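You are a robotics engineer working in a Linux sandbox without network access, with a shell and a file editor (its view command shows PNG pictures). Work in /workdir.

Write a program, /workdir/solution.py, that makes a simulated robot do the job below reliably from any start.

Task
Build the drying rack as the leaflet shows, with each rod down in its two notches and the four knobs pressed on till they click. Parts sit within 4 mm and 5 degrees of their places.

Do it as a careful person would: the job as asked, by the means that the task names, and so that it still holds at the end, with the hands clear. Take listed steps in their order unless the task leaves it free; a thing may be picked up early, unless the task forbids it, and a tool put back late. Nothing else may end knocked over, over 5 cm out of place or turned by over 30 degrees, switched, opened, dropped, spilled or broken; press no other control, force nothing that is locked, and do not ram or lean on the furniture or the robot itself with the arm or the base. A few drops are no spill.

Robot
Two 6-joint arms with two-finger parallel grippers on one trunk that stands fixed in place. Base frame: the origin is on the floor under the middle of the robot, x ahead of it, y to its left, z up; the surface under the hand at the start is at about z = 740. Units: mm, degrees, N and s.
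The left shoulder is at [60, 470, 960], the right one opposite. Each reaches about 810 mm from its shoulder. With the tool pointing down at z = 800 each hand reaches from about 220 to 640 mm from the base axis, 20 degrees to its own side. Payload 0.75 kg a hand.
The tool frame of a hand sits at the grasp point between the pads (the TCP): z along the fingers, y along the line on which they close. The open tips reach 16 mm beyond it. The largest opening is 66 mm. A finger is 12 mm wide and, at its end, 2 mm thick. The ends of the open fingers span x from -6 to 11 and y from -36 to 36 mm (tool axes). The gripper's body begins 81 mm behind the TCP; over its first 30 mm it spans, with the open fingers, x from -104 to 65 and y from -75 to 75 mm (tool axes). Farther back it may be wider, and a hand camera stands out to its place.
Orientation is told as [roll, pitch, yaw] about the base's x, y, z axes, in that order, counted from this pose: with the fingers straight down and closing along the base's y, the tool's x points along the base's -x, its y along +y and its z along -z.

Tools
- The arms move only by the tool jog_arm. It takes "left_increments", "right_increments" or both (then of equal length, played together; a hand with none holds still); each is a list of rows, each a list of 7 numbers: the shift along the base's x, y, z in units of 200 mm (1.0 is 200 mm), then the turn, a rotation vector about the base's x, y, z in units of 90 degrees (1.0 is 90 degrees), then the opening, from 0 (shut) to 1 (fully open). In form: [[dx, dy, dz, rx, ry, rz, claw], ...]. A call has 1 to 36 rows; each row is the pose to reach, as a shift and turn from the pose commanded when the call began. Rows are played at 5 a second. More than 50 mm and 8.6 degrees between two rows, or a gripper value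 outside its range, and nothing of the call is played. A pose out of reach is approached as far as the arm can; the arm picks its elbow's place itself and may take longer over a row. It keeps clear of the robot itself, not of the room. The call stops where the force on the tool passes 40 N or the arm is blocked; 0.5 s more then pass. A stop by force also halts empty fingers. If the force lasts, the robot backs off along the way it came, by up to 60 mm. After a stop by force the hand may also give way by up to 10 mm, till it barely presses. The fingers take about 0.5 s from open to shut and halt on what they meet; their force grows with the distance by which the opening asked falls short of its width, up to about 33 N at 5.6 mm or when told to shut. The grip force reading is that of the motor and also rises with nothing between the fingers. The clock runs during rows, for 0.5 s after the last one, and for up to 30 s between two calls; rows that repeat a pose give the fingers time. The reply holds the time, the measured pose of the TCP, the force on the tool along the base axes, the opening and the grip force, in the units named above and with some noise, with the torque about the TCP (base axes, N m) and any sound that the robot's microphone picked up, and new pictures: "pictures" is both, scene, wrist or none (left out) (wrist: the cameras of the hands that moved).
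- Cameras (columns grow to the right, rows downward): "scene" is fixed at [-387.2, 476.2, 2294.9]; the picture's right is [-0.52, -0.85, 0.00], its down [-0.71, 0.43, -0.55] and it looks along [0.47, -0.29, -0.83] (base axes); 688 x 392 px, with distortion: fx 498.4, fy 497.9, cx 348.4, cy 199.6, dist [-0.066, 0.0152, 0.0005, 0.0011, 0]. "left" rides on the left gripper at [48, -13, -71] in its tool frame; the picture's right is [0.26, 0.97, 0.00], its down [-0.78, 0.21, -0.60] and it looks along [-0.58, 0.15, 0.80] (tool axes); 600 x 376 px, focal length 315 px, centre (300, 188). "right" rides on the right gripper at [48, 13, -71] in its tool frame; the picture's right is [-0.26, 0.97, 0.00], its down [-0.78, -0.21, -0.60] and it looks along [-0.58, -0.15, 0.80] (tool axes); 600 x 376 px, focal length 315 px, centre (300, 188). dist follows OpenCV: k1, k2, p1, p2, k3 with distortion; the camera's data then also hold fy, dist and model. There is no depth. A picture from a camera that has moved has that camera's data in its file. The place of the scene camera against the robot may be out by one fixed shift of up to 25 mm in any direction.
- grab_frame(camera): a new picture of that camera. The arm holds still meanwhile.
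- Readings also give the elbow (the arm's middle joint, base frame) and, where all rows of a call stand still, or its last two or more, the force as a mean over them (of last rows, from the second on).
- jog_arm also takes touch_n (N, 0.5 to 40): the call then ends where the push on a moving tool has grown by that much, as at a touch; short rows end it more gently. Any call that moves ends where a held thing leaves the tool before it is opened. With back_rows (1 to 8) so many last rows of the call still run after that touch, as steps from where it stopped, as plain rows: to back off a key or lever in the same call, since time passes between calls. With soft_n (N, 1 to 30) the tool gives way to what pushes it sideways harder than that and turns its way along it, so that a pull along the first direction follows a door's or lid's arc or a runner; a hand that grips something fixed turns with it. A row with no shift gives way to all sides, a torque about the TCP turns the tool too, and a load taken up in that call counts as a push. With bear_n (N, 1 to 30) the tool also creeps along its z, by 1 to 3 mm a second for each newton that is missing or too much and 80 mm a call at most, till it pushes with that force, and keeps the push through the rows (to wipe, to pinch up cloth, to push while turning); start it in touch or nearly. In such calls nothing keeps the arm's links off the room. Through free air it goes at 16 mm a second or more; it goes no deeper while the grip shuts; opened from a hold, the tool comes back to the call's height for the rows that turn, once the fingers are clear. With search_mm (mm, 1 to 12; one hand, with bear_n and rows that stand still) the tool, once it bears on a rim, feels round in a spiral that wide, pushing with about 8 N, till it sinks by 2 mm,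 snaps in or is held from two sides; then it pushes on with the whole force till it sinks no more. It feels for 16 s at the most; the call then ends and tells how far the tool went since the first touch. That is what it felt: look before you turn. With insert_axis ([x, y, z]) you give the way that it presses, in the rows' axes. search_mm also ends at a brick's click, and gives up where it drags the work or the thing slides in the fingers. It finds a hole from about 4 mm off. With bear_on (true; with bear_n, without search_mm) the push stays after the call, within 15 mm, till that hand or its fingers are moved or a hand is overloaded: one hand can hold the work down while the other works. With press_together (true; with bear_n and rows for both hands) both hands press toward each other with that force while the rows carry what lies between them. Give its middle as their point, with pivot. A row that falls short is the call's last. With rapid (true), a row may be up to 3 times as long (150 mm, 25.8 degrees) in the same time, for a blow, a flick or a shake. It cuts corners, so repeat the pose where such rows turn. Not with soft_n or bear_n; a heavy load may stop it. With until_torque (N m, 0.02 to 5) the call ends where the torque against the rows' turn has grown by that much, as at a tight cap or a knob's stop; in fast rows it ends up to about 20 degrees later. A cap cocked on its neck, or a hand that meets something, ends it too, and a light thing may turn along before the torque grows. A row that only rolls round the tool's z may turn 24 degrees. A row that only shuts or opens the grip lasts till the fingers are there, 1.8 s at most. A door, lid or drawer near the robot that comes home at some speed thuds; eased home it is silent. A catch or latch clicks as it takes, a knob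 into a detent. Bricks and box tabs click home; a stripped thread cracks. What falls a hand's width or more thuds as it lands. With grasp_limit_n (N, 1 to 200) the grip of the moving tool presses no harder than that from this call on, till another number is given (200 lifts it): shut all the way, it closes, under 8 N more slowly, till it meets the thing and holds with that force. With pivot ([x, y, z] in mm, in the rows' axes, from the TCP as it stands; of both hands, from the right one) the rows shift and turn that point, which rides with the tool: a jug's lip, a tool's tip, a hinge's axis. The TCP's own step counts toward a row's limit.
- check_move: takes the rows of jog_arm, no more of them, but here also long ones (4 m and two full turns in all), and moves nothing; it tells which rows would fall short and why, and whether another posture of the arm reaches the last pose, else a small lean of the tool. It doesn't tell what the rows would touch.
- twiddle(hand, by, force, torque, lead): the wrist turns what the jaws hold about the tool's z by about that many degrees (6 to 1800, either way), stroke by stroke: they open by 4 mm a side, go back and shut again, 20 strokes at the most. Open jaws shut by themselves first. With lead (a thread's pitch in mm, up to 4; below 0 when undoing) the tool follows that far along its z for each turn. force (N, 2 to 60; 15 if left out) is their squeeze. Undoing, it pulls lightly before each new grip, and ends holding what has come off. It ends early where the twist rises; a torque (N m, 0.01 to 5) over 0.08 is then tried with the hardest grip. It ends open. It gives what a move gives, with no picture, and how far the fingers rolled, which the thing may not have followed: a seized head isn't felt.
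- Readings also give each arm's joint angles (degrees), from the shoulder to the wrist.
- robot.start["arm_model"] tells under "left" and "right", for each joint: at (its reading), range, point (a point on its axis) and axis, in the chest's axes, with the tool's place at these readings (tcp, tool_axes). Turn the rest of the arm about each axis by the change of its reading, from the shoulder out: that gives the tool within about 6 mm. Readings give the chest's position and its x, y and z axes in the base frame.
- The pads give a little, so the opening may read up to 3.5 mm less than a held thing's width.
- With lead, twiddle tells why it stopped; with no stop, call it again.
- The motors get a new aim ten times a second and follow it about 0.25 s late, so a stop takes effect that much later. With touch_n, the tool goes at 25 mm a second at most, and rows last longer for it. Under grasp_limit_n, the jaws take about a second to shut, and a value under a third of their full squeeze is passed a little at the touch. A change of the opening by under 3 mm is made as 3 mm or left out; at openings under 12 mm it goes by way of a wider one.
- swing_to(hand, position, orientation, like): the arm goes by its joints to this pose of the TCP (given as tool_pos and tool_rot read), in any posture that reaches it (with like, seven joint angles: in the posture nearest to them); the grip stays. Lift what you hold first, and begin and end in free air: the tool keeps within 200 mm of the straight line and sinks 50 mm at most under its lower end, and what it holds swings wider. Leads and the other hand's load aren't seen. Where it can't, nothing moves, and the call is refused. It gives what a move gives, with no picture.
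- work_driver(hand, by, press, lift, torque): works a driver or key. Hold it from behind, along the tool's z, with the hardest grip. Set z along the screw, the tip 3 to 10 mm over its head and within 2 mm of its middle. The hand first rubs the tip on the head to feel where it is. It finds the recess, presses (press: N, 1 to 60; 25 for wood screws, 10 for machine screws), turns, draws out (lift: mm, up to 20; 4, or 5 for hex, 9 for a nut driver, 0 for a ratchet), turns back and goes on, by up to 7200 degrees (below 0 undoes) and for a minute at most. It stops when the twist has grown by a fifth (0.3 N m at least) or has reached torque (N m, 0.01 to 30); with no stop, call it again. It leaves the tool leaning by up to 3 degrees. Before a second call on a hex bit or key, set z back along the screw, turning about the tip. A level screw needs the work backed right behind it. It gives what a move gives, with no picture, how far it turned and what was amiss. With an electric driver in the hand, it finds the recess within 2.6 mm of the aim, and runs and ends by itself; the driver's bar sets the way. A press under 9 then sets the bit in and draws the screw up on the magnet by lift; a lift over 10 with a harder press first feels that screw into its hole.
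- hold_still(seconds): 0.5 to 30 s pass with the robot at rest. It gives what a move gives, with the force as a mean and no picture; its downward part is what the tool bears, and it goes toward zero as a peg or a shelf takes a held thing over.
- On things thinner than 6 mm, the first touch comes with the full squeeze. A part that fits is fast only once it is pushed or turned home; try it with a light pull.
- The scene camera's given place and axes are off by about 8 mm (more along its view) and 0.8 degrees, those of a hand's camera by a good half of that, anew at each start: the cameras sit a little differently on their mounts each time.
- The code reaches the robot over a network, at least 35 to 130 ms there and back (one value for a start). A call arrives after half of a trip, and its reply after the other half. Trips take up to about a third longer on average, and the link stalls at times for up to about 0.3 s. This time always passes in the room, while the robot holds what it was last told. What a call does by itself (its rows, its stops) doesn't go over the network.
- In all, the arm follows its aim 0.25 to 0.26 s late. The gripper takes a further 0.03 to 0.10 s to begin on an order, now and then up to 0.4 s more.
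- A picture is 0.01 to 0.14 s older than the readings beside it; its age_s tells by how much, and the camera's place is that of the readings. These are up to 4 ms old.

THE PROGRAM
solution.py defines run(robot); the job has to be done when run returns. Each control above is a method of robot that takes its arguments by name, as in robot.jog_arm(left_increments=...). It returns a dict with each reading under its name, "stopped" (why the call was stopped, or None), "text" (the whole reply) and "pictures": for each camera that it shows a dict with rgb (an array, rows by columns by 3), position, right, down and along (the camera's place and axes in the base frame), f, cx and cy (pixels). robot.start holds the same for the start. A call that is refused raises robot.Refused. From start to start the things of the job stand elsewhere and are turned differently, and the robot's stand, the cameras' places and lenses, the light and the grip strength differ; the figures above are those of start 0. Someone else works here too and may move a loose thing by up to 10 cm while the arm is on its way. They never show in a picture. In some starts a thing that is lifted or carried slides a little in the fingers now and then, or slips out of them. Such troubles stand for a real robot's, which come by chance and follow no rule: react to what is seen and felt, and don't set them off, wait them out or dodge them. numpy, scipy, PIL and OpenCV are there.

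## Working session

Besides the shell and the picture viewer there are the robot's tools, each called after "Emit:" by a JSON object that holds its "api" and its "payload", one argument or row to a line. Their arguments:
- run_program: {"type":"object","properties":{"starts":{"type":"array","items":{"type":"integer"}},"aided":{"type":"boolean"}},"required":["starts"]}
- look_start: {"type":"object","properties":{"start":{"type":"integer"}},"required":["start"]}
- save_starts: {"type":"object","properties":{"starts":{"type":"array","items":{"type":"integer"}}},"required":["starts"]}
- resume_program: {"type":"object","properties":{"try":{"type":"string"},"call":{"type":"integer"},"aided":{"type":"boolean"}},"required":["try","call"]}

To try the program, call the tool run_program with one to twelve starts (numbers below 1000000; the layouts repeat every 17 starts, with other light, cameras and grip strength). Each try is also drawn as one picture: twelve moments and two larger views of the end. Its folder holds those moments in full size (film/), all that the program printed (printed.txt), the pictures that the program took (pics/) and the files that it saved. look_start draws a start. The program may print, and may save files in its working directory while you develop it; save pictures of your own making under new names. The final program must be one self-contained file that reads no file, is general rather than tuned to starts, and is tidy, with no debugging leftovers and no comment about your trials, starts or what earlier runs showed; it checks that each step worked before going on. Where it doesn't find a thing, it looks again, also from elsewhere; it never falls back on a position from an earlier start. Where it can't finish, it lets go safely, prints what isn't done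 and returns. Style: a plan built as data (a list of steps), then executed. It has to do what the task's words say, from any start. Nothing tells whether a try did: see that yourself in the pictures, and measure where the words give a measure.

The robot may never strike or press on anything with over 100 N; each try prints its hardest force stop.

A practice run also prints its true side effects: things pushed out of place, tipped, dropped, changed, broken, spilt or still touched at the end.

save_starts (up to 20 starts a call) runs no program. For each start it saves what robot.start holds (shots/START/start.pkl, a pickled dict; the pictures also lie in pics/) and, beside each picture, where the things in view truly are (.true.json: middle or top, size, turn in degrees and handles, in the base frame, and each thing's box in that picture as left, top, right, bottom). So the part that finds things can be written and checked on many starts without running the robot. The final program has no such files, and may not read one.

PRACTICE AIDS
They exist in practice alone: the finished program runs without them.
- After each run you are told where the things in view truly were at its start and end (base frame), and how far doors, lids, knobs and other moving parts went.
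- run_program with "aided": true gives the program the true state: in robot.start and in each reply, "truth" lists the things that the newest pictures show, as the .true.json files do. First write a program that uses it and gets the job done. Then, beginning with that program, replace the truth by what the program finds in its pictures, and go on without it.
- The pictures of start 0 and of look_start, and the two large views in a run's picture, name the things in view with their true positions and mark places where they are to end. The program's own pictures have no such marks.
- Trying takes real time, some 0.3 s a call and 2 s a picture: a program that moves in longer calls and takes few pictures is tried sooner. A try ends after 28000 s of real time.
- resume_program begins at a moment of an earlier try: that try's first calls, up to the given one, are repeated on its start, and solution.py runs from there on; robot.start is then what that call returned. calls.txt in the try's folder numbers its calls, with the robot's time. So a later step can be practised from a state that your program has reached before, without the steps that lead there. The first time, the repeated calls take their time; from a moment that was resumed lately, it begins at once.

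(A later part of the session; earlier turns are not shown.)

```bash
cd /workdir && cat src/s6.py src/s7.py
```

```text
from s5 import *


# ---------------------------------------------------------------- driving the robot

# A joint comes to rest off its aim: by its give under load, and by a dead band of friction.
GIVE = np.array([0.16, 0.16, 0.14, 0.6, 0.3, 0.6])
BAND, BAND_PER_LOAD = np.array([0.11, 0.15, 0.12, 0.15, 0.2, 0.15]), np.array([0, 0.09, 0.09, 0, 0, 0])
SCATTER = 0.13
JOINT_SETS = np.array(list(itertools.product((0.0, 1.0), repeat=6)))


class Driver:
    """Moves the arms to true poses, making up for their errors, and takes the pictures."""

    def __init__(self, robot, world, planner):
        self.robot, self.world, self.planner = robot, world, planner
        self.aim = dict.fromkeys(HANDS)
        self.claw = dict.fromkeys(HANDS, 1.0)
        self.push = dict.fromkeys(HANDS, 0.0)
        self.force = dict.fromkeys(HANDS, 0.0)
        self.clicks = 0
        self.take_in(robot.start)

    def call(self, control, **arguments):
        try:
            reply = getattr(self.robot, control)(**arguments)
        except self.robot.Refused as refusal:
            raise Mishap(f"{control} was refused: {refusal}") from None
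        self.clicks += bool(re.search(r"heard.*(snap|click)", reply.get("text", "")))
        if "time_s" in reply:
            self.take_in(reply)
        return reply

    def take_in(self, reply):
        """Reads the joints, and refines them by the tool's pose, which is told more finely."""
        for hand, arm in self.world.arms.items():
            joints = np.array(reply[f"{hand}_joint angles"])[READ_JOINTS] * self.signs(hand)
            rotation = Rotation.from_euler("xyz", reply[f"{hand}_tool_rot"], degrees=True).as_matrix()
            miss = step_to(tool_at(hand, joints), pose(reply[f"{hand}_tool_pos"], rotation @ TOOL_DOWN))
            rates = jacobian(hand, joints)
            joints += np.linalg.solve(rates.T @ rates + 0.5 * np.eye(6), rates.T @ miss)
            self.world.read(arm, joints, reply[f"{hand}_finger_gap"], self.push[hand])
            self.force[hand] = norm(reply[f"{hand}_contact_force"])

    @staticmethod
    def signs(hand):
        return np.array([-SIDE[hand], 1, 1, -SIDE[hand], 1, -SIDE[hand]])

    def tool(self, hand):
        return self.world.frame(self.world.arms[hand])

    def look(self, name):
        """Takes a picture and learns from it; gives it and how well each body matched."""
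        picture = self.world.develop(name, self.call("grab_frame", camera=name)["pictures"][name])
        matches = self.world.see(name, picture)
        if name in HANDS and self.world.arms[name].gap > FULL_GAP - 3:
            self.planner.lenses[name] = picture
        return picture, matches

    def check(self, hand, reply):
        if reply["stopped"]:
            self.aim[hand], self.push[hand] = None, 0.0
            self.take_in(reply)
            raise Mishap(f"the {hand} arm was stopped: {reply['stopped']}")

    def swing(self, hand, joints):
        """Sends the arm to these readings; after that its aim is known."""
        aim = joints - GIVE * gravity(hand, joints)
        tool = tool_at(hand, aim)
        angles = Rotation.from_matrix(tool[:3, :3] @ TOOL_DOWN).as_euler("xyz", degrees=True)
        reply = self.call("swing_to", hand=hand, position=origin(tool).tolist(), orientation=angles.tolist(),
                          like=np.insert(aim * self.signs(hand), 2, 0).tolist())
        self.aim[hand] = aim
        self.check(hand, reply)

    def present_aim(self, hand):
        return self.world.arms[hand].joints if self.aim[hand] is None else self.aim[hand]

    def play(self, hand, aims):
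        """Sends these aims of the joints as rows, with more between them where needed."""
        rows = [self.present_aim(hand)]
        for aim in aims:
            step = step_to(tool_at(hand, rows[-1]), tool_at(hand, aim))
            count = int(max(norm(step[:3]) / 44, norm(step[3:]) / 7.8)) + 1
            rows += list(np.linspace(rows[-1], aim, count + 1)[1:])
        for first in range(0, len(rows) - 1, 36):
            batch = np.array(rows[first:first + 37])
            start, *tools = tool_at(hand, batch)
            steps = [step_to(start, tool) / [200, 200, 200, 90, 90, 90] for tool in tools]
            reply = self.call("jog_arm", pictures="none",
                              **{f"{hand}_increments": [[*step.tolist(), self.claw[hand]] for step in steps]})
            self.check(hand, reply)
            if np.abs(self.world.arms[hand].joints - batch[-1]).max() > 4 + self.push[hand] / 3:
                self.aim[hand] = None
                return
        if self.aim[hand] is not None:
            self.aim[hand] = rows[-1]

    def follow(self, hand, path, push=0.0):
        """Takes the joints through these true postures, pushing down this hard at the end."""
        arm = self.world.arms[hand]
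        pushes = np.linspace(self.push[hand], push, len(path) + 1)[1:]
        readings = np.array([arm.joints] + [arm.reading_for(*state) for state in zip(path, pushes)])
        idle = (np.ptp(readings, axis=0) < [0.025, 0.025, 0.03, 0.06, 0.06, 0.12]) & (push == self.push[hand] == 0)
        slack = self.present_aim(hand) - arm.joints + GIVE * arm.load
        aims = []
        for before, joints, force in zip(readings, readings[1:], pushes):
            torque = load(hand, joints, force)
            band = BAND + BAND_PER_LOAD * np.abs(torque)
            moving = (np.abs(joints - before) > 0.004) & ~idle
            slack = np.where(moving, np.sign(joints - before) * band, np.clip(slack, -band - 0.3, band + 0.3))
            aims.append(joints - GIVE * torque + slack)
        self.push[hand] = push
        self.play(hand, aims + aims[-1:] * 2)

    def travel(self, hand, goal, margin=16.0):
        """Goes to a true posture by a free route; tells whether there was one."""
        arm = self.world.arms[hand]
        for _ in range(4):
            if self.aim[hand] is None and abs(arm.joints[4]) > 5:
                self.swing(hand, arm.joints)
            route = self.planner.route(hand, goal, margin)
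            if route is None:
                return False
            path, last = [], arm.posture()
            for posture in route:
                tools = tool_at(hand, np.linspace(last, posture, 9))
                steps = np.array([step_to(a, b) for a, b in zip(tools, tools[1:])])
                count = max(np.linalg.norm(steps[:, :3], axis=1).sum() / 36, np.abs(posture - last).max() / 9,
                            np.linalg.norm(steps[:, 3:], axis=1).sum() / 7)
                path += list(np.linspace(last, posture, int(count) + 2)[1:])
                last = posture
            self.follow(hand, path)
            if self.aim[hand] is not None:
                return True
        raise Mishap(f"the {hand} arm does not get where it is sent")

    def slide(self, hand, goal, pace=10.0, push=0.0):
        """Takes the tool straight to this frame, by this many mm a row."""
        arm = self.world.arms[hand]
        start = tool_at(hand, arm.posture())
        step = step_to(self.tool(hand), goal)
        count = int(max(norm(step[:3]) / pace, norm(step[3:]) / 3, abs(push - self.push[hand]) / 3)) + 1
        path = [arm.posture()]
        for share in np.arange(1, count + 1) / count:
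            path.append(nearest_posture(hand, nudge(start, share * step), path[-1]))
        if np.abs(np.diff(path, axis=0)).max() > 25:
            raise Mishap(f"the {hand} wrist would have to flip over")
        self.follow(hand, path[1:], push)

    def settle(self, hand, goal, points, across, upright):
        """Corrects the tool till these points of it are this near to where the goal frame has them.

        Each joint that moves comes to rest a little off, so it moves as few as will do."""
        arm = self.world.arms[hand]
        for _ in range(6):
            tool = self.tool(hand)
            miss, step = place(goal, points) - place(tool, points), step_to(tool, goal)
            if (np.linalg.norm(miss[:, :2], axis=1).max() < across and np.abs(miss[:, 2]).max() < upright
                    and norm(step[3:]) < 1.5):
                return
            weights = np.vstack([np.diag([1, 1, across / upright]) @ lever(tool[:3, :3] @ point)[:3]
                                 for point in points] + [np.eye(6)[3:] * across])
            rates = weights @ jacobian(hand, arm.posture()) * JOINT_SETS[1:, None]
            moves = np.linalg.pinv(rates) @ weights @ step
            left = np.einsum("nij,nj->ni", rates, moves) - weights @ step
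            best = ((left ** 2).sum(1) + SCATTER ** 2 * (rates ** 2).sum((1, 2))).argmin()
            self.follow(hand, [arm.posture() + np.clip(moves[best], -3, 3)])

    def set_gap(self, hand, gap):
        """Opens the fingers to this gap, or shuts them hard with 0."""
        if abs(gap / FULL_GAP - self.claw[hand]) > 0.01:
            self.claw[hand] = float(gap / FULL_GAP)
            self.play(hand, [self.present_aim(hand)] * 3)
from s6 import *


# ---------------------------------------------------------------- looking round

RACK_TOP = TABLE + 180
CLEAR_MATCH = 0.62


class Scout:
    """Decides where the hands look, to find things or to measure them."""

    def __init__(self, world, planner, driver):
        self.world, self.planner, self.driver = world, planner, driver

    def rest(self, hand):
        if np.abs(self.world.arms[hand].posture() - REST).max() > 8:
            return self.driver.travel(hand, REST) or self.driver.travel(hand, REST, 6.0)
        return True

    def rest_both(self, first="left"):
        if not all([self.rest(hand) for hand in (first, OTHER[first])]) and not all(map(self.rest, HANDS)):
            raise Mishap("an arm has no free way back")

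    def reach(self, hand, posture, margin=16.0):
        """Goes to a posture, after moving the other arm aside if that is in the way."""
        if not self.driver.travel(hand, posture, margin):
            if self.world.held(OTHER[hand]) is None:
                self.rest(OTHER[hand])
            if not self.driver.travel(hand, posture, margin / 2):
                raise Mishap(f"the {hand} arm has no free way")

    def check_base(self):
        """Makes sure, by the scene camera, that the base and the leaflet stand where they did."""
        picture, matches = self.driver.look("scene")
        if self.world.leaflet.frame is None or matches.get(self.world.leaflet, 1) < 0.6:
            self.world.find_leaflet(picture, 0.8)
        if matches.get(self.world.base, 1) < 0.5:
            self.world.find_base(picture)
            raise Mishap("the base is not where it was")

    def look(self, hand):
        picture, matches = self.driver.look(hand)
        if matches.get(self.world.base, 1) < 0.4:
            self.check_base()
        return picture, matches

    def views(self, hand, targets, distances, slopes, count, margin=25.0, keep_clear=()):
        """Looks at these points from up to so many sides, and yields each look."""
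        earlier = []
        self.driver.set_gap(hand, FULL_GAP)
        for _ in range(count + 2):
            posture = self.planner.viewpoint(hand, np.array(targets), distances, slopes, earlier,
                                             margin, keep_clear)
            if posture is None or count == 0:
                return
            earlier.append((tool_at(hand, posture) @ self.world.cameras[hand].frame, posture))
            if self.driver.travel(hand, posture, min(margin, 40.0) - 8):
                count -= 1
                yield self.look(hand)

    def nearer_hand(self, point):
        return min(HANDS, key=lambda hand: norm(point - SHOULDER[hand]))

    def get_bearings(self):
        """Finds the base and the leaflet, and measures both arms' errors against the base."""
        world, driver = self.world, self.driver
        for waist in (0, 35, -35):
            for hand in HANDS:
                driver.swing(hand, REST + [SIDE[hand] * waist, 0, 0, 0, 0, 0])
                driver.look(hand)
            picture = driver.look("scene")[0]
            if world.base.frame is None and world.find_base(picture):
                picture = driver.look("scene")[0]
            if world.base.frame is not None and world.find_leaflet(picture, 0.8 if waist >= 0 else 0.45):
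                break
        if world.base.frame is None:
            raise Mishap("the rack's base is not to be seen")
        for hand in HANDS:
            matched = 0
            for distances, margin, count in (((330, 400), 70.0, 2), ((230, 300, 380), 45.0, 6)):
                corners = [place(world.base.frame, at + Z * BASE.TOP) for at in BASE.SOCKETS.values()]
                targets = corners + list((corners + origin(world.base.frame) + Z * BASE.TOP) / 2)
                for _, matches in self.views(hand, targets, distances, (35, 50, 65, 80), count, margin):
                    matched += matches.get(world.base, 0) > 0.7
            self.rest(hand)
            if matched < 3 or hand in world.backdrops:
                raise Mishap(f"the {hand} camera does not make out the base")
        self.check_base()

    def lost(self):
        return [shape for shape in PARTS
                if any(part.shape is shape and part.frame is None for part in self.world.parts)]

    def adopt(self, found, astray):
        """Gives lost parts the places that were found; one that is astray must stand a closer look."""
        world = self.world
        for _, shape, frame in found:
            part = next((part for part in world.parts if part.shape is shape and part.frame is None), None)
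            if part and all(norm(origin(frame - other.frame)) > shape.radius for other in world.loose(shape)):
                world.put(part, frame, spread(2, 6 if shape is KNOB else 1.5))
                part.astray = astray
                if astray:
                    self.study(part)
                part.last_seen = None

    def survey(self, slopes=(65, 85), first="left", astray=False):
        """Looks over the whole table for the lost parts; weak matches are taken up last."""
        weak = []
        for hand in (first, OTHER[first]):
            if self.world.held(hand) or not self.lost():
                continue
            self.rest(OTHER[hand])
            pictures = []
            for x, y in ((310, 100), (490, 100), (660, 100), (680, 290), (500, 290), (310, 290),
                         (310, 480), (490, 480), (660, 480)):
                targets = [(x + dx, SIDE[hand] * y + dy, TABLE + 20) for dx in (-95, 0, 95) for dy in (-95, 0, 95)]
                pictures += [picture for picture, _ in self.views(hand, targets, (290, 350), slopes, 1, 40.0)]
            low, high = WORK_AREA.copy()
            (low if hand == "left" else high)[1] = -150 * SIDE[hand]
            found = self.world.find_parts(self.lost(), pictures, low, high)
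            self.adopt([match for match in found if match.support > CLEAR_MATCH], astray)
            weak += [match for match in found if match.support <= CLEAR_MATCH]
            self.rest(hand)
        self.adopt(sorted(weak, key=lambda match: -match.support), True)

    def look_round(self, shape, spot, level, radius=130.0):
        """Looks for a lost part round a spot, on the table or on top of the rack."""
        centre = np.r_[spot[:2], level + 20]
        hand = self.nearer_hand(centre)
        hand = OTHER[hand] if self.world.held(hand) else hand
        targets = [centre] + [centre + 0.8 * radius * heading(a) for a in range(0, 360, 45)]
        pictures = [picture for picture, _ in self.views(hand, targets, (260, 330), (40, 55, 70, 85), 4, 35.0)]
        self.adopt(self.world.find_parts([shape], pictures, centre - 2 * radius, centre + 2 * radius, level), True)
        self.rest(hand)

    def look_for_lost(self):
        """Looks for each newly lost part round its last place, and then everywhere."""
        for part in self.world.parts:
            if part.frame is None and part.last_seen is not None:
                spot = part.last_seen
                over_rack = spot[2] > RACK_TOP and norm((spot - origin(self.world.base.frame))[:2]) < 250
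                for level in (RACK_TOP, TABLE) if over_rack and part.shape is ROD else (TABLE,):
                    if part.shape in self.lost():
                        self.look_round(part.shape, spot, level)
                self.survey(first=self.nearer_hand(spot), astray=True)
                part.last_seen = None

    def study(self, part):
        """Looks at a loose part from close by, to tell how it lies; forgets it if it is not there."""
        world, shape, centre = self.world, part.shape, origin(part.frame)
        hand = self.nearer_hand(centre)
        hand = OTHER[hand] if world.held(hand) else hand
        self.rest(OTHER[hand])
        if shape is KNOB:
            targets, distances = [centre + 14 * heading(a) + 5 * Z for a in (0, 120, 240)], (135, 170, 220)
        else:
            targets, distances = points_along(shape, part.frame), (200, 250, 310)
        world.put(part, part.frame, spread(2, 8 if shape is KNOB else 2))
        pictures = [picture for picture, _ in self.views(hand, targets, distances, (35, 50, 65), 2)]
        part.studied = True
        if pictures:
            support, _, frame = world.try_part(shape, part.frame, pictures, part)
            world.put(part, frame, spread(1, 3 if shape is KNOB else 1))
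            if support < 0.55:
                world.forget(part)
        elif part.astray:
            world.forget(part)
```

```bash
cd /workdir && cat src/s4.py
```

```text
from s3 import *


# ---------------------------------------------------------------- what is where

CALIBRATION = np.array([1.3, 0.7, 0.7, 2.3, 2.3, 3.5,  0.02, 0.02, 0.04, 0.15, 0.15, 0.15])
FLEX = np.array([0.0, 0.0, 0.04, 0.4, 0.2, 0.2])
WOBBLE = spread(0.5, 0.15)
OUTLINE_ERROR = spread(0.12, 0.08)
PARTS = {POST: 4, RAIL: 2, KNOB: 4, ROD: 5}
RANGE = {POST: 600.0, RAIL: 600.0, KNOB: 380.0, ROD: 500.0}
PAD = np.array([3.4, 0.0, 10.0])
Match = namedtuple("Match", "support shape frame")


class Arm:
    """An arm's readings, and its errors: joint offsets, joint flex and the tool's wobble."""

    def __init__(self, hand, slot):
        self.hand, self.slot = hand, slot
        self.joints, self.gap = np.zeros(6), FULL_GAP
        self.errors = np.r_[np.zeros(6), FLEX, np.zeros(6)]
        self.load = np.zeros(6)

    def posture(self):
        return self.joints + self.errors[:6] + self.errors[6:12] * self.load

    def reading_for(self, posture, push=0.0):
        return posture - self.errors[:6] - self.errors[6:12] * load(self.hand, posture, push)


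class Body:
    """A thing with a frame in its parent: the room (None), an arm's tool or the base."""

    def __init__(self, shape, slot):
        self.shape, self.slot = shape, slot
        self.parent = self.frame = self.last_seen = None
        self.astray = self.studied = False


class World:
    """A Kalman filter over both arms' errors and the frames of all cameras and things."""

    def __init__(self):
        self.arms = {hand: Arm(hand, slice(18 * i, 18 * i + 18)) for i, hand in enumerate(HANDS)}
        shapes = [None] * 5 + [BASE, LEAFLET] + [shape for shape, n in PARTS.items() for _ in range(n)]
        self.bodies = [Body(shape, slice(36 + 6 * i, 42 + 6 * i)) for i, shape in enumerate(shapes)]
        self.cameras = dict(zip(HANDS + ("scene",), self.bodies))
        self.fingers = dict(zip(HANDS, self.bodies[3:]))
        self.backdrops = {hand: [] for hand in HANDS}
        self.base, self.leaflet, *self.parts = self.bodies[5:]
        self.doubt = np.zeros((self.bodies[-1].slot.stop,) * 2)
        for hand, arm in self.arms.items():
            self.doubt[arm.slot, arm.slot] = np.diag(np.r_[CALIBRATION ** 2, WOBBLE.diagonal()])
            self.put(self.fingers[hand], pose(), spread(0, 0), arm)

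    def locate(self, thing):
        """A thing's frame in the room, and how the filter's errors move it."""
        rates = np.zeros((6, len(self.doubt)))
        if thing is None:
            return pose(), rates
        if isinstance(thing, Arm):
            joints = jacobian(thing.hand, thing.posture())
            rates[:, thing.slot] = np.hstack([joints, joints * thing.load, np.eye(6)])
            return nudge(tool_at(thing.hand, thing.posture()), thing.errors[12:]), rates
        parent, rates = self.locate(thing.parent)
        frame = parent @ thing.frame
        rates = lever(origin(frame) - origin(parent)) @ rates
        rates[:, thing.slot] += in_axes(parent)
        return frame, rates

    def frame(self, thing):
        if thing is None:
            return pose()
        if isinstance(thing, Arm):
            return nudge(tool_at(thing.hand, thing.posture()), thing.errors[12:])
        return self.frame(thing.parent) @ thing.frame

    def relative(self, thing, reference):
        """A thing's frame in the room, and how the errors move it against the reference."""
        (frame, rates), (other, other_rates) = self.locate(thing), self.locate(reference)
        return frame, rates - lever(origin(frame) - origin(other)) @ other_rates

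    def uncertainty(self, thing, reference):
        rates = self.relative(thing, reference)[1]
        return rates @ self.doubt @ rates.T

    def put(self, body, frame, doubt, parent=None):
        """Starts a body afresh at this frame in its parent."""
        body.frame, body.parent = frame, parent
        self.doubt[body.slot] = self.doubt[:, body.slot] = 0
        self.doubt[body.slot, body.slot] = doubt

    def attach(self, body, parent):
        frame, rates = self.relative(body, parent)
        holder = self.frame(parent)
        change = np.eye(len(self.doubt))
        change[body.slot] = in_axes(holder).T @ rates
        self.doubt = change @ self.doubt @ change.T
        body.frame, body.parent = inverse(holder) @ frame, parent

    def loosen(self, body, doubt):
        self.doubt[body.slot, body.slot] += doubt

    def sway(self, degrees, sides=(-1, 1)):
        """Allows that the rack's sides have leant about this far in the play of their sockets."""
        for side, way in itertools.product(sides, (X * degrees / 2, Y * degrees)):
            rates = np.zeros(len(self.doubt))
            for part in self.parts:
                if part.parent is self.base and part.shape is not ROD and side * part.frame[1, 3] > 0:
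                    rates[part.slot] = np.r_[np.radians(way) * (part.frame[2, 3] - BASE.TOP),
                                             np.cross(Z, way) * part.shape.round]
            self.doubt += np.outer(rates, rates)

    def shake(self, arm, kept, strength=1.0):
        """Forgets a share of the tool's wobble, which changes as the arm moves or presses."""
        wobble = slice(arm.slot.start + 12, arm.slot.stop)
        arm.errors[12:] *= kept
        self.doubt[wobble] *= kept
        self.doubt[:, wobble] *= kept
        self.doubt[wobble, wobble] += (1 - kept ** 2) * strength ** 2 * WOBBLE

    def read(self, arm, joints, gap, push):
        moved = norm(joints - arm.joints)
        if moved > 0.25:
            self.shake(arm, np.exp(-moved / 14 - 0.03))
        arm.joints, arm.gap, arm.load = joints, gap, load(arm.hand, joints, push)

    def update(self, rates, information, pull, error):
        """Takes in a measurement of rates @ errors that has this much systematic error."""
        blur = np.linalg.inv(np.eye(6) + information @ error)
        information, pull = blur @ information, blur @ pull
        shared = self.doubt @ rates.T
        gain = shared @ np.linalg.inv(np.eye(6) + information @ rates @ shared)
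        self.doubt = self.doubt - gain @ information @ shared.T
        self.doubt = (self.doubt + self.doubt.T) / 2
        correction = gain @ pull
        for arm in self.arms.values():
            arm.errors += correction[arm.slot]
        for body in self.bodies:
            if body.frame is not None:
                body.frame = nudge(body.frame, correction[body.slot])

    def assume(self, body, expected, doubt):
        """Takes it that the body is about at this frame in its parent."""
        rates = np.zeros((6, len(self.doubt)))
        rates[:, body.slot] = np.eye(6)
        information = np.linalg.inv(doubt)
        self.update(rates, information, information @ step_to(body.frame, expected), spread(0, 0))

    def held(self, hand):
        return next((part for part in self.parts if part.parent is self.arms[hand]), None)

    def known(self):
        return [body for body in [self.base, self.leaflet] + self.parts if body.frame is not None]

    def loose(self, shape):
        return [part for part in self.known() if part.shape is shape and part.parent is None]

    def forget(self, part):
        part.last_seen = origin(self.frame(part))
        part.frame = part.parent = None
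        part.studied = False

    def solids(self, bodies, hands=()):
        things = [("platform", PLATFORM, pose())]
        things += [(body, body.shape.solids, self.frame(body)) for body in bodies]
        for hand in hands:
            arm = self.arms[hand]
            centres, radii = arm_balls(hand, arm.posture(), gripper_balls(arm.gap))
            things.append((arm, balls(centres[0], radii), pose()))
        return things

    def play(self, body):
        """How far a body may have gone unnoticed, in its parent's axes."""
        if body is self.base:
            return spread((5, 5, 0.01), (0.01, 0.01, 2))
        if isinstance(body.parent, Arm):
            arm = lever(origin(body.frame) - PAD)
            return arm @ spread((4, 0.4, 4), (1.5, 10, 1.5)) @ arm.T
        if body.shape is POST and body.parent is self.base:
            arm = lever(Z * POST.length / 2)
            return arm @ spread((0.3, 0.3, 0.01), (2, 2, 3)) @ arm.T
        return spread((4, 4, 2), (2, 2, 3)) if body.shape is not KNOB else spread(3, 8)

    # -------- seeing

    def develop(self, name, shot):
        """Makes a picture of a shot, with what is known to block its view."""
        picture, camera = Picture(shot), self.cameras[name]
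        if camera.frame is None and name in HANDS:
            mount = inverse(tool_at(name, self.arms[name].joints)) @ picture.frame
            self.put(camera, mount, spread(5, 0.6), self.arms[name])
        elif camera.frame is None:
            self.put(camera, picture.frame, spread(18, 0.8))
        picture.frame = self.frame(camera)
        others = [hand for hand in HANDS if hand != name]
        aloft = [body for body in self.known() if body is self.leaflet or isinstance(body.parent, Arm)]
        picture.hiding = self.solids(aloft, others)
        picture.scene = Scene(self.solids(self.known(), others))
        return picture

    def see(self, name, picture):
        """Updates everything from a picture; tells how well each body in view matched."""
        camera = self.cameras[name]
        if name in HANDS:
            self.see_fingers(name, picture)
        matches = {}
        for body in self.known():
            if body in self.parts and norm(origin(self.frame(body) - picture.frame)) > RANGE[body.shape]:
                continue
            support = self.see_body(body, camera, picture)
            if support is not None:
                matches[body] = support
        picture.frame = self.frame(camera)
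        return matches

    def see_fingers(self, hand, picture):
        """Places the camera against the fingers, in a blend of pictures, and masks the fingers."""
        camera, body, arm = self.cameras[hand], self.fingers[hand], self.arms[hand]
        shape = Fingers(arm.gap)
        if hand in self.backdrops and arm.gap > FULL_GAP - 1.5:
            self.backdrops[hand].append(picture.tones[DARK])
            blend = copy.copy(picture)
            blend.tones = {DARK: np.mean(self.backdrops[hand], axis=0)}
            frame, rates = self.relative(body, camera)
            doubt = rates @ self.doubt @ rates.T + spread(0.2, 0.1)
            if len(self.backdrops[hand]) >= 4:
                fit = fit_outline(shape, frame, doubt, [blend], start=grope(shape, frame, doubt, [blend]))
                if fit.support > 0.9:
                    self.update(rates, fit.information, fit.pull, spread(0.4, 0.5))
                    del self.backdrops[hand]
        picture.frame = self.frame(camera)
        margin = 5 + 5 * np.sqrt(self.doubt[camera.slot, camera.slot][:3, :3].trace())
        picture.cover([place(self.frame(arm), hull) for hull in shape.hulls()], margin)

    def see_body(self, body, camera, picture):
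        picture.frame = self.frame(camera)
        frame, rates = self.relative(body, camera)
        doubt = rates @ self.doubt @ rates.T + OUTLINE_ERROR
        vague = np.sqrt(doubt[:3, :3].trace()) > 7
        if vague and len(picture.sight(body.shape, frame, body).tone) < 40:
            return None
        start = grope(body.shape, frame, doubt, [picture], body) if vague else None
        fit = fit_outline(body.shape, frame, doubt, [picture], body, start)
        if fit.count < 18:
            return None
        step = step_to(frame, fit.frame)
        surprising = step @ np.linalg.solve(doubt, step) > 20
        if (fit.support < 0.65 or surprising) and fit.count > 25 and body is not self.leaflet:
            axes = in_axes(self.frame(body.parent))
            watched = isinstance(body.parent, Arm) and body.parent is not camera.parent
            for play in (self.play(body), 6 * self.play(body))[:1 + watched]:
                wide = doubt + axes @ play @ axes.T
                start = grope(body.shape, frame, wide, [picture], body, samples=240)
                wider = fit_outline(body.shape, frame, wide, [picture], body, start)
                if wider.count > 25 and wider.support > max(0.72, fit.support + (-0.03 if surprising else 0.12)):
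                    self.loosen(body, play)
                    fit = wider
                    break
        if fit.support > 0.55:
            self.update(rates, fit.information, fit.pull, OUTLINE_ERROR * (1 + 60 * (body is self.leaflet)))
        return fit.support

    # -------- finding

    def find_base(self, picture):
        view, shown = plan_view([picture], WOOD, TABLE + BASE.TOP, *WORK_AREA, 5.0)
        score, yaws = match_footprint(BASE, np.eye(3), np.arange(-60, 61, 4), view, shown, 5.0)
        best = np.unravel_index(score.argmax(), score.shape)
        frame = pose([*(WORK_AREA[0] + 5.0 * np.array(best)), TABLE], turn(Z * yaws[best]))
        doubt = spread((10, 10, 5), (0.5, 0.5, 3))
        fit = fit_outline(BASE, grope(BASE, frame, doubt, [picture], self.base), doubt, [picture], self.base)
        if fit.support < 0.6 or fit.count < 50:
            return False
        self.put(self.base, frame, spread((25, 25, 0.05), (0.02, 0.02, 3)))
        self.see_body(self.base, self.cameras["scene"], picture)
        return True

    def find_leaflet(self, picture, least):
        """Tries every stand with the leaflet's face toward the robot; takes a match that is this good."""
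        stands = np.array(list(itertools.product(range(500, 880, 14), range(-380, 381, 14), range(-32, 33, 4))))
        frames = pose(stands * [1, 1, 0] + TABLE * Z, turns(stands * Z) @ turn(Y * LEAFLET.LEAN))
        sight = picture.sight(LEAFLET, frames[len(frames) // 2], self.leaflet, everywhere=True)
        doubt, fits = spread((8, 8, 4), (0.5, 1, 2.5)), []
        for frame in frames[np.argsort(-picture.contrast(sight, frames, 14))[:40:5]]:
            frame = grope(LEAFLET, frame, doubt, [picture], self.leaflet)
            fits.append(fit_outline(LEAFLET, frame, doubt, [picture], self.leaflet))
        best = max(fits, key=lambda fit: fit.support * min(fit.count, 40))
        if best.support * min(best.count / 35, 1) < least:
            return False
        self.put(self.leaflet, best.frame, spread((10, 10, 4), (1, 1, 3)))
        return True

    def find_parts(self, shapes, pictures, low, high, level=TABLE):
        """The matches of unknown parts that lie about at this level, the best first."""
        found, barred = [], []
        if self.leaflet.frame is not None:
            barred = [(LEAFLET, LEAFLET.surroundings, self.leaflet.frame)]
        low, high = np.maximum(low[:2], WORK_AREA[0]), np.minimum(high[:2], WORK_AREA[1])
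        for tone in {shape.tone for shape in shapes}:
            alike = [shape for shape in shapes if shape.tone == tone]
            known = self.solids([body for body in self.known() if not isinstance(body.parent, Arm)])
            for score, centre, yaw in self.candidates(alike, pictures, low, high, level, known):
                taken = known + barred + [(shape, shape.solids, frame) for _, shape, frame in found]
                if Scene(taken).distance(centre[None], 20)[0] > (6 if tone == TEAL else 3):
                    trials = [self.try_part(shape, pose(centre, turn(Z * yaw) @ shape.rests[0]), pictures)
                              for shape in alike]
                    best = max(trials, key=lambda trial: trial.support)
                    if best.support > 0.5 and Scene(taken).distance(origin(best.frame)[None], 20)[0] > 2:
                        found.append(best)
        return sorted(found, key=lambda match: -match.support)

    def candidates(self, shapes, pictures, low, high, level, known, cell=2.0):
        peaks = []
        for height in (level + 12, level + 20, level + 30):
            view, shown = plan_view(pictures, shapes[0].tone, height, low, high, cell, known)
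            for shape in shapes:
                yaws = [0] if shape is KNOB else np.arange(0, 180, 3)
                score, yaw = match_footprint(shape, shape.rests[0], yaws, view, shown, cell)
                tops = (score >= cv2.dilate(score, np.ones((9, 9)))) & (score > 0.3)
                peaks += [(score[i, j], np.r_[low + cell * np.array([i, j]), height], yaw[i, j])
                          for i, j in zip(*np.nonzero(tops))]
        kept = []
        for peak in sorted(peaks, key=lambda peak: -peak[0]):
            offsets = [(peak[1] - centre) @ turn(Z * yaw) for _, centre, yaw in kept]
            if all(abs(x) > shapes[0].length / 2 + 3 or abs(y) > 14 for x, y, _ in offsets):
                kept.append(peak)
        return kept[:9]

    def try_part(self, shape, frame, pictures, body=None):
        """The best match, with its frame, of a part that lies about like this, either way round or up."""
        pictures = sorted(pictures, key=lambda picture: -len(picture.sight(shape, frame, body).tone))[:3]
        frame = grope(shape, frame, spread(4, 14) if shape is KNOB else spread(5, (5, 5, 3)), pictures, body, 300)
        fits = []
        for rest in shape.rests:
            for spin in (0,) if shape is ROD or abs(rest[2, 2]) > 0.99 else (
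                    np.arange(0, 360, 45) if shape is KNOB else (0, 180) if shape is POST else (0,)):
                guess = pose(origin(frame), turn(Z * spin) @ rest)
                if shape is not KNOB:
                    guess[:3, :3] = frame[:3, :3] @ shape.rests[0].T @ guess[:3, :3]
                    axis, wide = guess[:3, :3] @ shape.axis, spread(1.5, 1)
                    wide[:3, :3] += 15 ** 2 * np.outer(axis, axis)
                    guess = grope(shape, guess, wide, pictures, body, 160)
                fits.append(fit_outline(shape, guess, spread(2.5, 14 if shape is KNOB else 2), pictures, body))
        rated = []
        for fit in sorted(fits, key=lambda fit: -fit.support)[:4]:
            singly = [fit_outline(shape, fit.frame, spread(0.7, 0.5), [picture], body) for picture in pictures]
            support = sum(one.support * one.count for one in singly) / (sum(one.count for one in singly) + 8)
            rated.append(Match(support, shape, fit.frame))
        return max(rated, key=lambda match: match.support)
```

```bash
cd /workdir && cat dev/p.sh dev/build.py dev/rodstat.py; dev/p.sh 019_start207 455 500 170; nproc
```

```text
#!/bin/bash
awk -v a=$2 -v b=$3 '{n=substr($1,2)+0} /^\[/ && n>=a && n<=b' /workdir/runs/$1/dev.txt | cut -c1-${4:-130}
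# python3 build.py [final] : concatenates src/s*.py (+ dev hooks) into solution.py
import sys,re,glob
out=''
for f in sorted(glob.glob('/workdir/src/s[0-9].py')):
    out+=re.sub(r'^from s\d import \*\n','',open(f).read(),flags=re.M)
if 'final' not in sys.argv: out+='\n\n'+open('/workdir/dev/hooks.py').read()+'\nCONFIG.update('+(sys.argv[1] if len(sys.argv)>1 else '{}')+')\n'
open('/workdir/solution.py','w').write(out); compile(out,'s','exec'); print(len(out.split('\n')),'lines')
import sys,re,numpy as np,glob
def arr(s): return np.array([float(x) for x in s.split()])
rows=[]
for run in sys.argv[1:]:
    L=open(f'/workdir/runs/{run}/dev.txt').read().split('\n'); rod=False; cur=None
    for l in L:
        if ' STEP ' in l: rod='rod' in l
        if not rod: continue
        m=re.search(r'LOWER \[(.*?)\] goal \[(.*?)\]',l)
        if m: cur=dict(run=run,n=l.split()[0][1:],m0=arr(m[1]),goal=arr(m[2]),seq=[]) if arr(m[1])[2]>9 else None; continue
        m=re.search(r'jog r \d+r \[(.*?)\]',l)
        if m and cur and 'left' not in cur: cur['seq'].append(arr(m[1])-cur['goal'])
        m=re.search(r'LOWERED left (\S+)',l)
        if m and cur and 'left' not in cur: cur['left']=float(m[1]); rows.append(cur)
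        m=re.search(r'held \[.*?\] \[(.*?)\]',l)
        if m and cur and 'left' in cur and 'tilt' not in cur: cur['tilt']=arr(m[1])
ok=[r for r in rows if r['left']<1.5]
print(len(rows),'lowerings',len(ok),'at once')
for k,nm in ((0,'step1'),(1,'step2'),(2,'step3'),(-1,'end')):
    A=np.array([r['seq'][k] for r in ok if len(r['seq'])>k]); print(nm,'mean',A.mean(0).round(2),'sd',A.std(0).round(2))
A=np.array([r['m0'][:3] for r in ok]); print('start',A.mean(0).round(2),A.std(0).round(2))
for r in rows:
    if r['left']>=1.5: print(r['run'],r['n'],r['m0'][:3],[tuple(np.round(s,1).tolist()) for s in r['seq'][:2]],r['left'],r.get('tilt'))
[455 1016s]   jog r 12r [ 302.1 -128.3  982.1] F [-0.8  0.7  2. ] gap 20.9 
[455 1017s]  travel right True [ 49.6   6.8 148.3 -11.7 -66.4   4.8] err [ 0.   0.   0.  -0.  -0.2 -0.1] 4.5s
[456 1017s]   look right pos3:0.74 rai4:0.91 kno7:1.00 kno8:0.88
[456 1017s]     held [ 3.4 -0.3 12.2] [-57.3   0.1   0.5] sd vs base [0.6 0.6 0.4 0.6 0.5 1. ]
[457 1019s]   jog l 3r [ 330.8  472.5 1094.6] F [ 2.1 -0.6  2.2] gap 65.8 
[458 1025s]   jog l 19r [ 309.6  -73.3 1015.6] F [-1.1  3.2 -1.1] gap 65.8 
[458 1025s]  travel left True [-58.4  27.5  67.8 -24.6  54.2  25.2] err [-0.6  0.1 -0.7  0.5  0.2 -0.5] 5.9s
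[459 1026s]   look left pos2:0.92 rai4:0.95 kno7:0.95 kno8:0.97 rod11:0.86 rod12:0.96 rod13:0.75 rod14:1.00
[459 1026s]     held [ 3.9 -0.2 11.1] [-57.3  -0.2   1. ] sd vs base [0.3 0.4 0.3 0.5 0.4 1. ]
[460 1033s]   jog l 27r [341.8 -64.3 988.9] F [-0.8  0.5  1.1] gap 65.8 
[460 1033s]  travel left True [-44.4  40.4  70.9  98.4 -69.5  45.1] err [ 0.   0.3 -0.3  0.1 -0.1 -0.1] 7.3s
[461 1033s]   look left rai4:1.00 kno7:0.92 rod12:0.71 rod14:0.97
[461 1033s]     held [ 3.9 -0.2 11. ] [-57.3  -0.2   0.8] sd vs base [0.3 0.3 0.2 0.4 0.4 1. ]
[462 1035s]   jog r 5r [ 301.6 -128.7  969.7] F [-2.  -1.1  1.6] gap 20.9 
[463 1037s]   jog r 4r [ 302.9 -129.2  963.7] F [-2.  -0.9  1.7] gap 20.9 
[464 1037s]   look left rai4:0.94 kno7:0.91 rod12:0.66 rod14:1.00
[464 1037s]     held [ 4.  -0.2 11. ] [-57.3  -0.1   0.7] sd vs base [0.4 0.4 0.3 0.4 0.4 1. ]
[465 1039s]   jog r 3r [ 301.8 -127.6  962.8] F [-1.4 -1.3 -0.2] gap 20.9 
[466 1040s]   jog r 3r [ 303.  -127.8  966.6] F [-1.1 -0.7  1.5] gap 20.9 
[466 1040s]  settle right miss [-0.  -0.1 -1.4] [-0.8  0.3 -0.3]
[467 1041s]   look left rai4:0.96 kno7:0.94 rod12:0.67 rod14:0.94
[467 1041s]     held [ 4.  -0.2 11. ] [-57.3   0.    0.5] sd vs base [0.4 0.4 0.3 0.4 0.3 1. ]
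[467 1041s] LOWER [-0.  -0.3 14.1  1.  -0.5  0. ] goal [ 303.  -127.7  952.4]
[468 1043s]   jog r 5r [ 303.4 -128.1  958.7] F [-0.9 -1.7 -0.7] gap 20.9 
[469 1045s]   jog r 5r [ 303.7 -128.1  954. ] F [-0.3 -0.9  2.6] gap 20.9 
[470 1048s]   jog r 3r [ 303.5 -127.8  953.9] F [-1.2 -0.1  2.5] gap 20.9 
[471 1052s]   jog r 5r [ 303.8 -128.1  954.1] F [-0.6  0.   8. ] gap 20.9 push 6
[472 1055s]   jog r 5r [ 304.  -128.2  954.5] F [-0.1  0.9 10.5] gap 20.9 push 12
[473 1059s]   jog r 5r [ 304.1 -128.3  954.5] F [-0.8 -1.4 18.7] gap 20.9 push 18
[474 1063s]   jog r 5r [ 303.1 -127.9  952.5] F [ 1.5  0.5 20.4] gap 20.9 push 24
[475 1067s]   jog r 5r [ 304.7 -128.4  953.1] F [-0.9 -1.3 15.6] gap 20.9 push 30
[476 1071s]   jog r 5r [ 304.  -129.7  950.9] F [-0.1  0.6 32.7] gap 20.6 push 36
[477 1074s]   jog r 4r [ 305.3 -127.3  951.2] F [-1.3 -1.1 19.5] gap 20.6 push 39
[478 1078s]   jog r 5r [ 301.6 -129.7  951.3] F [ 0.9  1.3 28.3] gap 20.4 push 45
[479 1082s]   jog r 4r [ 304.7 -125.1  952.3] F [-0.4 -0.5  2.8] gap 20.4 push 48 stopped in row 4 (right hand): the force on the tool passed its limit at 40 N (the readi
[479 1082s] MISHAP the right arm was stopped: stopped in row 4 (right hand): the force on the tool passed its limit at 40 N (the readings are from after the stop); the co
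[479 1082s] MISFIT knob 4.6
[480 1085s]   jog r 3r [ 304.6 -124.7  948.3] F [-0.5  0.4 -0.4] gap 35.5 
[481 1088s]   jog r 8r [ 284.7 -163.6  954.9] F [ 1.   1.8 -2. ] gap 35.5 
[482 1088s]   look left rai4:0.94 kno7:1.00 rod12:0.78 rod14:0.84
[483 1089s]   look right rai4:0.92 kno7:0.97 kno8:1.00
[483 1089s] MISFIT knob 1.4
[483 1089s] PRESS
[484 1089s]   swi r 0r [ 284.7 -164.1  955.9] F [ 1.  -0.3 -0.2] gap 35.5 
[485 1094s]   jog r 24r [ 309.6 -116.8 1015. ] F [-2.8 -3.9 -1.7] gap 35.5 
[485 1094s]  travel right True [54.8 14.9 78.8 -0.  86.2 -5.2] err [-0.  -0.2  0.2 -0.1  0.2 -0.1] 4.8s
[486 1094s]   look right bas-2:0.92 pos3:0.96 rai4:0.77 kno7:0.99 rod10:1.00 rod12:1.00 rod14:1.00
[487 1095s]   jog r 3r [ 309.3 -115.7 1015.4] F [-2.5 -3.  -1.7] gap 0.0 
[488 1097s]   jog r 8r [ 310.2 -115.8  989.3] F [0.  1.1 2.5] gap 0.0 
[488 1097s]  settle right miss [ 0.1  0.5 -0.4] [ 0.1 -0.1  0.2]
[488 1097s] LOWER [-0.1 -0.5 14.4 -0.1  0.1 -0.2] goal [ 310.3 -115.3  974.9]
[489 1098s]   jog r 5r [ 311.2 -114.6  984.8] F [0.  0.2 0.7] gap 0.0 
[490 1100s]   jog r 5r [ 310.3 -114.8  980.3] F [2.4 3.4 0. ] gap 0.0 
[491 1102s]   jog r 5r [ 311.2 -114.6  977.1] F [1.1 2.  9. ] gap 0.0 
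[492 1105s]   jog r 4r [ 310.9 -115.2  977. ] F [ 2.1  3.  10. ] gap 0.0 
[493 1109s]   jog r 5r [ 310.1 -115.6  977. ] F [-1.1 -2.2  4.3] gap 0.0 push 6
[494 1113s]   jog r 5r [ 310.8 -113.9  977. ] F [-0.3  0.1  9.7] gap 0.0 push 12
[495 1117s]   jog r 5r [ 310.4 -115.   976.7] F [-1.1 -1.1 13.1] gap 0.0 push 18
[496 1120s]   jog r 5r [ 310.7 -115.1  976.5] F [-0.6 -0.6 17. ] gap 0.0 push 24
[497 1124s]   jog r 5r [ 309.7 -115.5  975.6] F [ 0.8  0.8 30. ] gap 0.0 push 30 heard: snap
[498 1130s]   jog r 13r [ 308.6 -115.6  976. ] F [-0.4  0.8  4.3] gap 0.0 
[498 1130s] LOWERED left 0.7 [-1.7 -0.3  1.1 -0.2  0.1  0.2]
[499 1133s]   jog r 7r [ 308.9 -115.4 1014.5] F [ 0.3 -0.2 -2. ] gap 0.0 
[500 1135s]   jog r 3r [ 308.8 -115.3 1015.1] F [ 1.1  2.1 -0.3] gap 36.0 
2
```

```bash
cd /workdir && for r in runs/018_* runs/019_*; do echo -n "$(basename $r): "; grep -E "snap|click" $r/dev.txt | grep jog | sed -E 's/.*F \[(.*)\] gap ([0-9.]+) (push ([0-9]+))?.*/\1|\2|\4/' | awk -F'|' '{split($1,a," "); printf("%s:%.0f/p%s ", ($2>10?"g":"tip"), sqrt(a[1]^2+a[2]^2+a[3]^2), $3)}'; echo; done; python3 dev/rodstat.py $(cd runs; ls -d 019_*)
```

```text
018_start100: g:14/p18 g:17/p18 g:19/p24 g:18/p18 
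018_start101: g:16/p18 g:18/p18 g:15/p18 g:19/p30 
018_start104: g:22/p24 g:24/p24 tip:28/p39 g:21/p24 
018_start106: g:23/p24 g:15/p18 g:17/p18 g:19/p18 
018_start108: g:19/p24 g:11/p6 g:16/p18 g:12/p12 
018_start109: g:20/p24 g:16/p18 g:20/p24 g:20/p24 
018_start111: g:20/p24 g:24/p30 g:23/p24 g:27/p30 
018_start112: g:21/p24 g:12/p12 g:18/p24 g:16/p18 
018_start114: g:14/p18 g:16/p18 g:22/p30 g:13/p18 
018_start116: g:20/p24 g:17/p18 g:17/p18 g:12/p12 
019_start200: g:23/p24 g:23/p24 tip:35/p33 g:28/p30 
019_start201: g:17/p18 tip:24/p24 g:22/p24 g:15/p18 
019_start202: g:26/p36 g:19/p30 g:28/p30 g:24/p24 
019_start203: g:25/p30 tip:23/p24 g:16/p18 g:13/p18 
019_start204: g:24/p36 g:24/p30 tip:22/p30 g:21/p24 
019_start206: g:20/p24 tip:15/p18 g:26/p36 g:15/p18 
019_start207: g:13/p18 tip:30/p30 g:15/p30 g:19/p24 
019_start210: tip:23/p24 g:15/p18 g:24/p24 g:19/p18 
019_start213: tip:17/p18 g:17/p18 g:22/p24 g:17/p18 
019_start214: g:18/p24 g:15/p24 tip:24/p24 g:16/p24 
14 lowerings 11 at once
step1 mean [-0.04  0.03  6.92] sd [0.51 0.43 1.26]
step2 mean [-0.13  0.15  1.5 ] sd [0.52 0.47 1.33]
step3 mean [0.2  0.25 0.26] sd [0.37 0.42 0.25]
end mean [0.27 0.15 0.29] sd [0.34 0.47 0.34]
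start [-0.02 -0.11 12.16] [0.32 0.28 0.95]
019_start202 649 [-0.1  0.5 12.3] [(-0.2, 0.6, 7.2), (0.1, 1.0, 4.3)] 4.0 [-57.3  -0.2  -1. ]
019_start213 634 [ 0.   0.2 13.4] [(-0.2, 0.9, 7.7), (0.1, 0.5, 3.9)] 3.7 [-57.3  -0.7  -1.4]
019_start213 739 [ 0.2  0.2 12.7] [(0.5, 0.2, 7.1), (0.6, 0.5, 3.0)] 2.7 [-57.3  -0.1  -0.2]
```

```bash
cd /workdir && for r in runs/019_*; do echo "== $(basename $r)"; grep -E "MISHAP" $r/dev.txt | cut -c1-110; done; grep -h "found" runs/019_*/dev.txt | sed -E 's/\[[-0-9. ]+\] \[[-0-9. ]+\]//g' | cut -c1-200 | head -40
```

```text
== 019_start200
== 019_start201
== 019_start202
[544 1247s] MISHAP the knob does not go in
== 019_start203
[90 275s] MISHAP the left arm was stopped: stopped in row 6 (left hand): the held thing left the tool; the com
== 019_start204
[322 741s] MISHAP the rail is not where it was
== 019_start206
== 019_start207
[479 1082s] MISHAP the right arm was stopped: stopped in row 4 (right hand): the force on the tool passed its 
[590 1302s] MISHAP the knob does not go in
== 019_start210
== 019_start213
[281 669s] MISHAP the rail is not where it was
[700 1568s] MISHAP the rod is not where it was
== 019_start214
[63 215s]  found 99.2s | rail 0.97  | rail 0.96  | post 0.93  | knob 0.93  | post 0.91  | post 0.90  | knob 0.85  | post 0.85  | knob 0.84  | knob 0.66 
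[82 263s]  found 8.7s | rod 0.98  | rod 0.97  | rod 0.97  | rod 0.97  | rod 0.97 
[65 199s]  found 91.3s | post 0.95  | post 0.94  | knob 0.94  | rail 0.93  | post 0.92  | post 0.92  | rail 0.91  | knob 0.85  | knob 0.81  | knob 0.79 
[84 258s]  found 14.1s | rod 0.97  | rod 0.97  | rod 0.96  | rod 0.95  | rod 0.93  | rod 0.67  | rod 0.53 
[60 182s]  found 78.7s | rail 0.97  | rail 0.97  | post 0.97  | post 0.97  | post 0.95  | post 0.94  | knob 0.92  | knob 0.91  | knob 0.91  | knob 0.81 
[79 247s]  found 22.6s | rod 0.98  | rod 0.97  | rod 0.97  | rod 0.96  | rod 0.95 
[61 201s]  found 99.1s | post 0.97  | post 0.97  | post 0.96  | rail 0.96  | rail 0.95  | post 0.95  | knob 0.93  | knob 0.92  | knob 0.87  | knob 0.81 
[80 246s]  found 7.1s | rod 0.98  | rod 0.97  | rod 0.97  | rod 0.97  | rod 0.96 
[103 302s]  found 5.3s | post 0.90 
[60 166s]  found 63.9s | rail 0.97  | post 0.96  | rail 0.96  | post 0.94  | knob 0.93  | knob 0.93  | post 0.92  | knob 0.92  | post 0.91  | knob 0.91 
[79 238s]  found 30.0s | rod 0.98  | rod 0.98  | rod 0.97  | rod 0.97  | rod 0.97 
[333 764s]  found 4.9s | rail 0.95 
[65 210s]  found 101.7s | rail 0.96  | post 0.95  | post 0.95  | post 0.94  | post 0.93  | rail 0.93  | knob 0.90  | knob 0.88  | knob 0.78  | knob 0.69 
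[84 262s]  found 10.5s | rod 0.97  | rod 0.96  | rod 0.96  | rod 0.96  | rod 0.95 
[59 206s]  found 100.4s | rail 0.98  | post 0.96  | post 0.96  | post 0.96  | post 0.96  | knob 0.92  | rail 0.92  | knob 0.91  | knob 0.90  | knob 0.82 
[78 256s]  found 8.3s | rod 0.96  | rod 0.95  | rod 0.93  | rod 0.89  | rod 0.88 
[65 224s]  found 117.0s | rail 0.97  | post 0.96  | post 0.95  | post 0.95  | rail 0.95  | post 0.94  | knob 0.91  | knob 0.90  | knob 0.89  | knob 0.76 
[84 274s]  found 12.0s | rod 0.97  | rod 0.97  | rod 0.97  | rod 0.91  | rod 0.91 
[69 215s]  found 96.4s | rail 0.98  | post 0.96  | post 0.96  | post 0.95  | rail 0.94  | post 0.93  | knob 0.91  | knob 0.91  | knob 0.91  | knob 0.74  | rod 0.72 
[88 267s]  found 13.5s | rod 0.97  | rod 0.97  | rod 0.96  | rod 0.94  | rod 0.93 
[292 695s]  found 5.1s | rail 0.96 
[711 1592s]  found 3.9s | rod 0.89 
[59 216s]  found 110.8s | rail 0.97  | rail 0.96  | knob 0.91  | knob 0.91  | knob 0.90  | knob 0.88  | post 0.63  | post 0.60  | post 0.58 
[78 272s]  found 19.1s | rod 0.97  | rod 0.97  | rod 0.96  | rod 0.93  | rod 0.91 
[246 616s]  found 5.2s | post 0.95 
```

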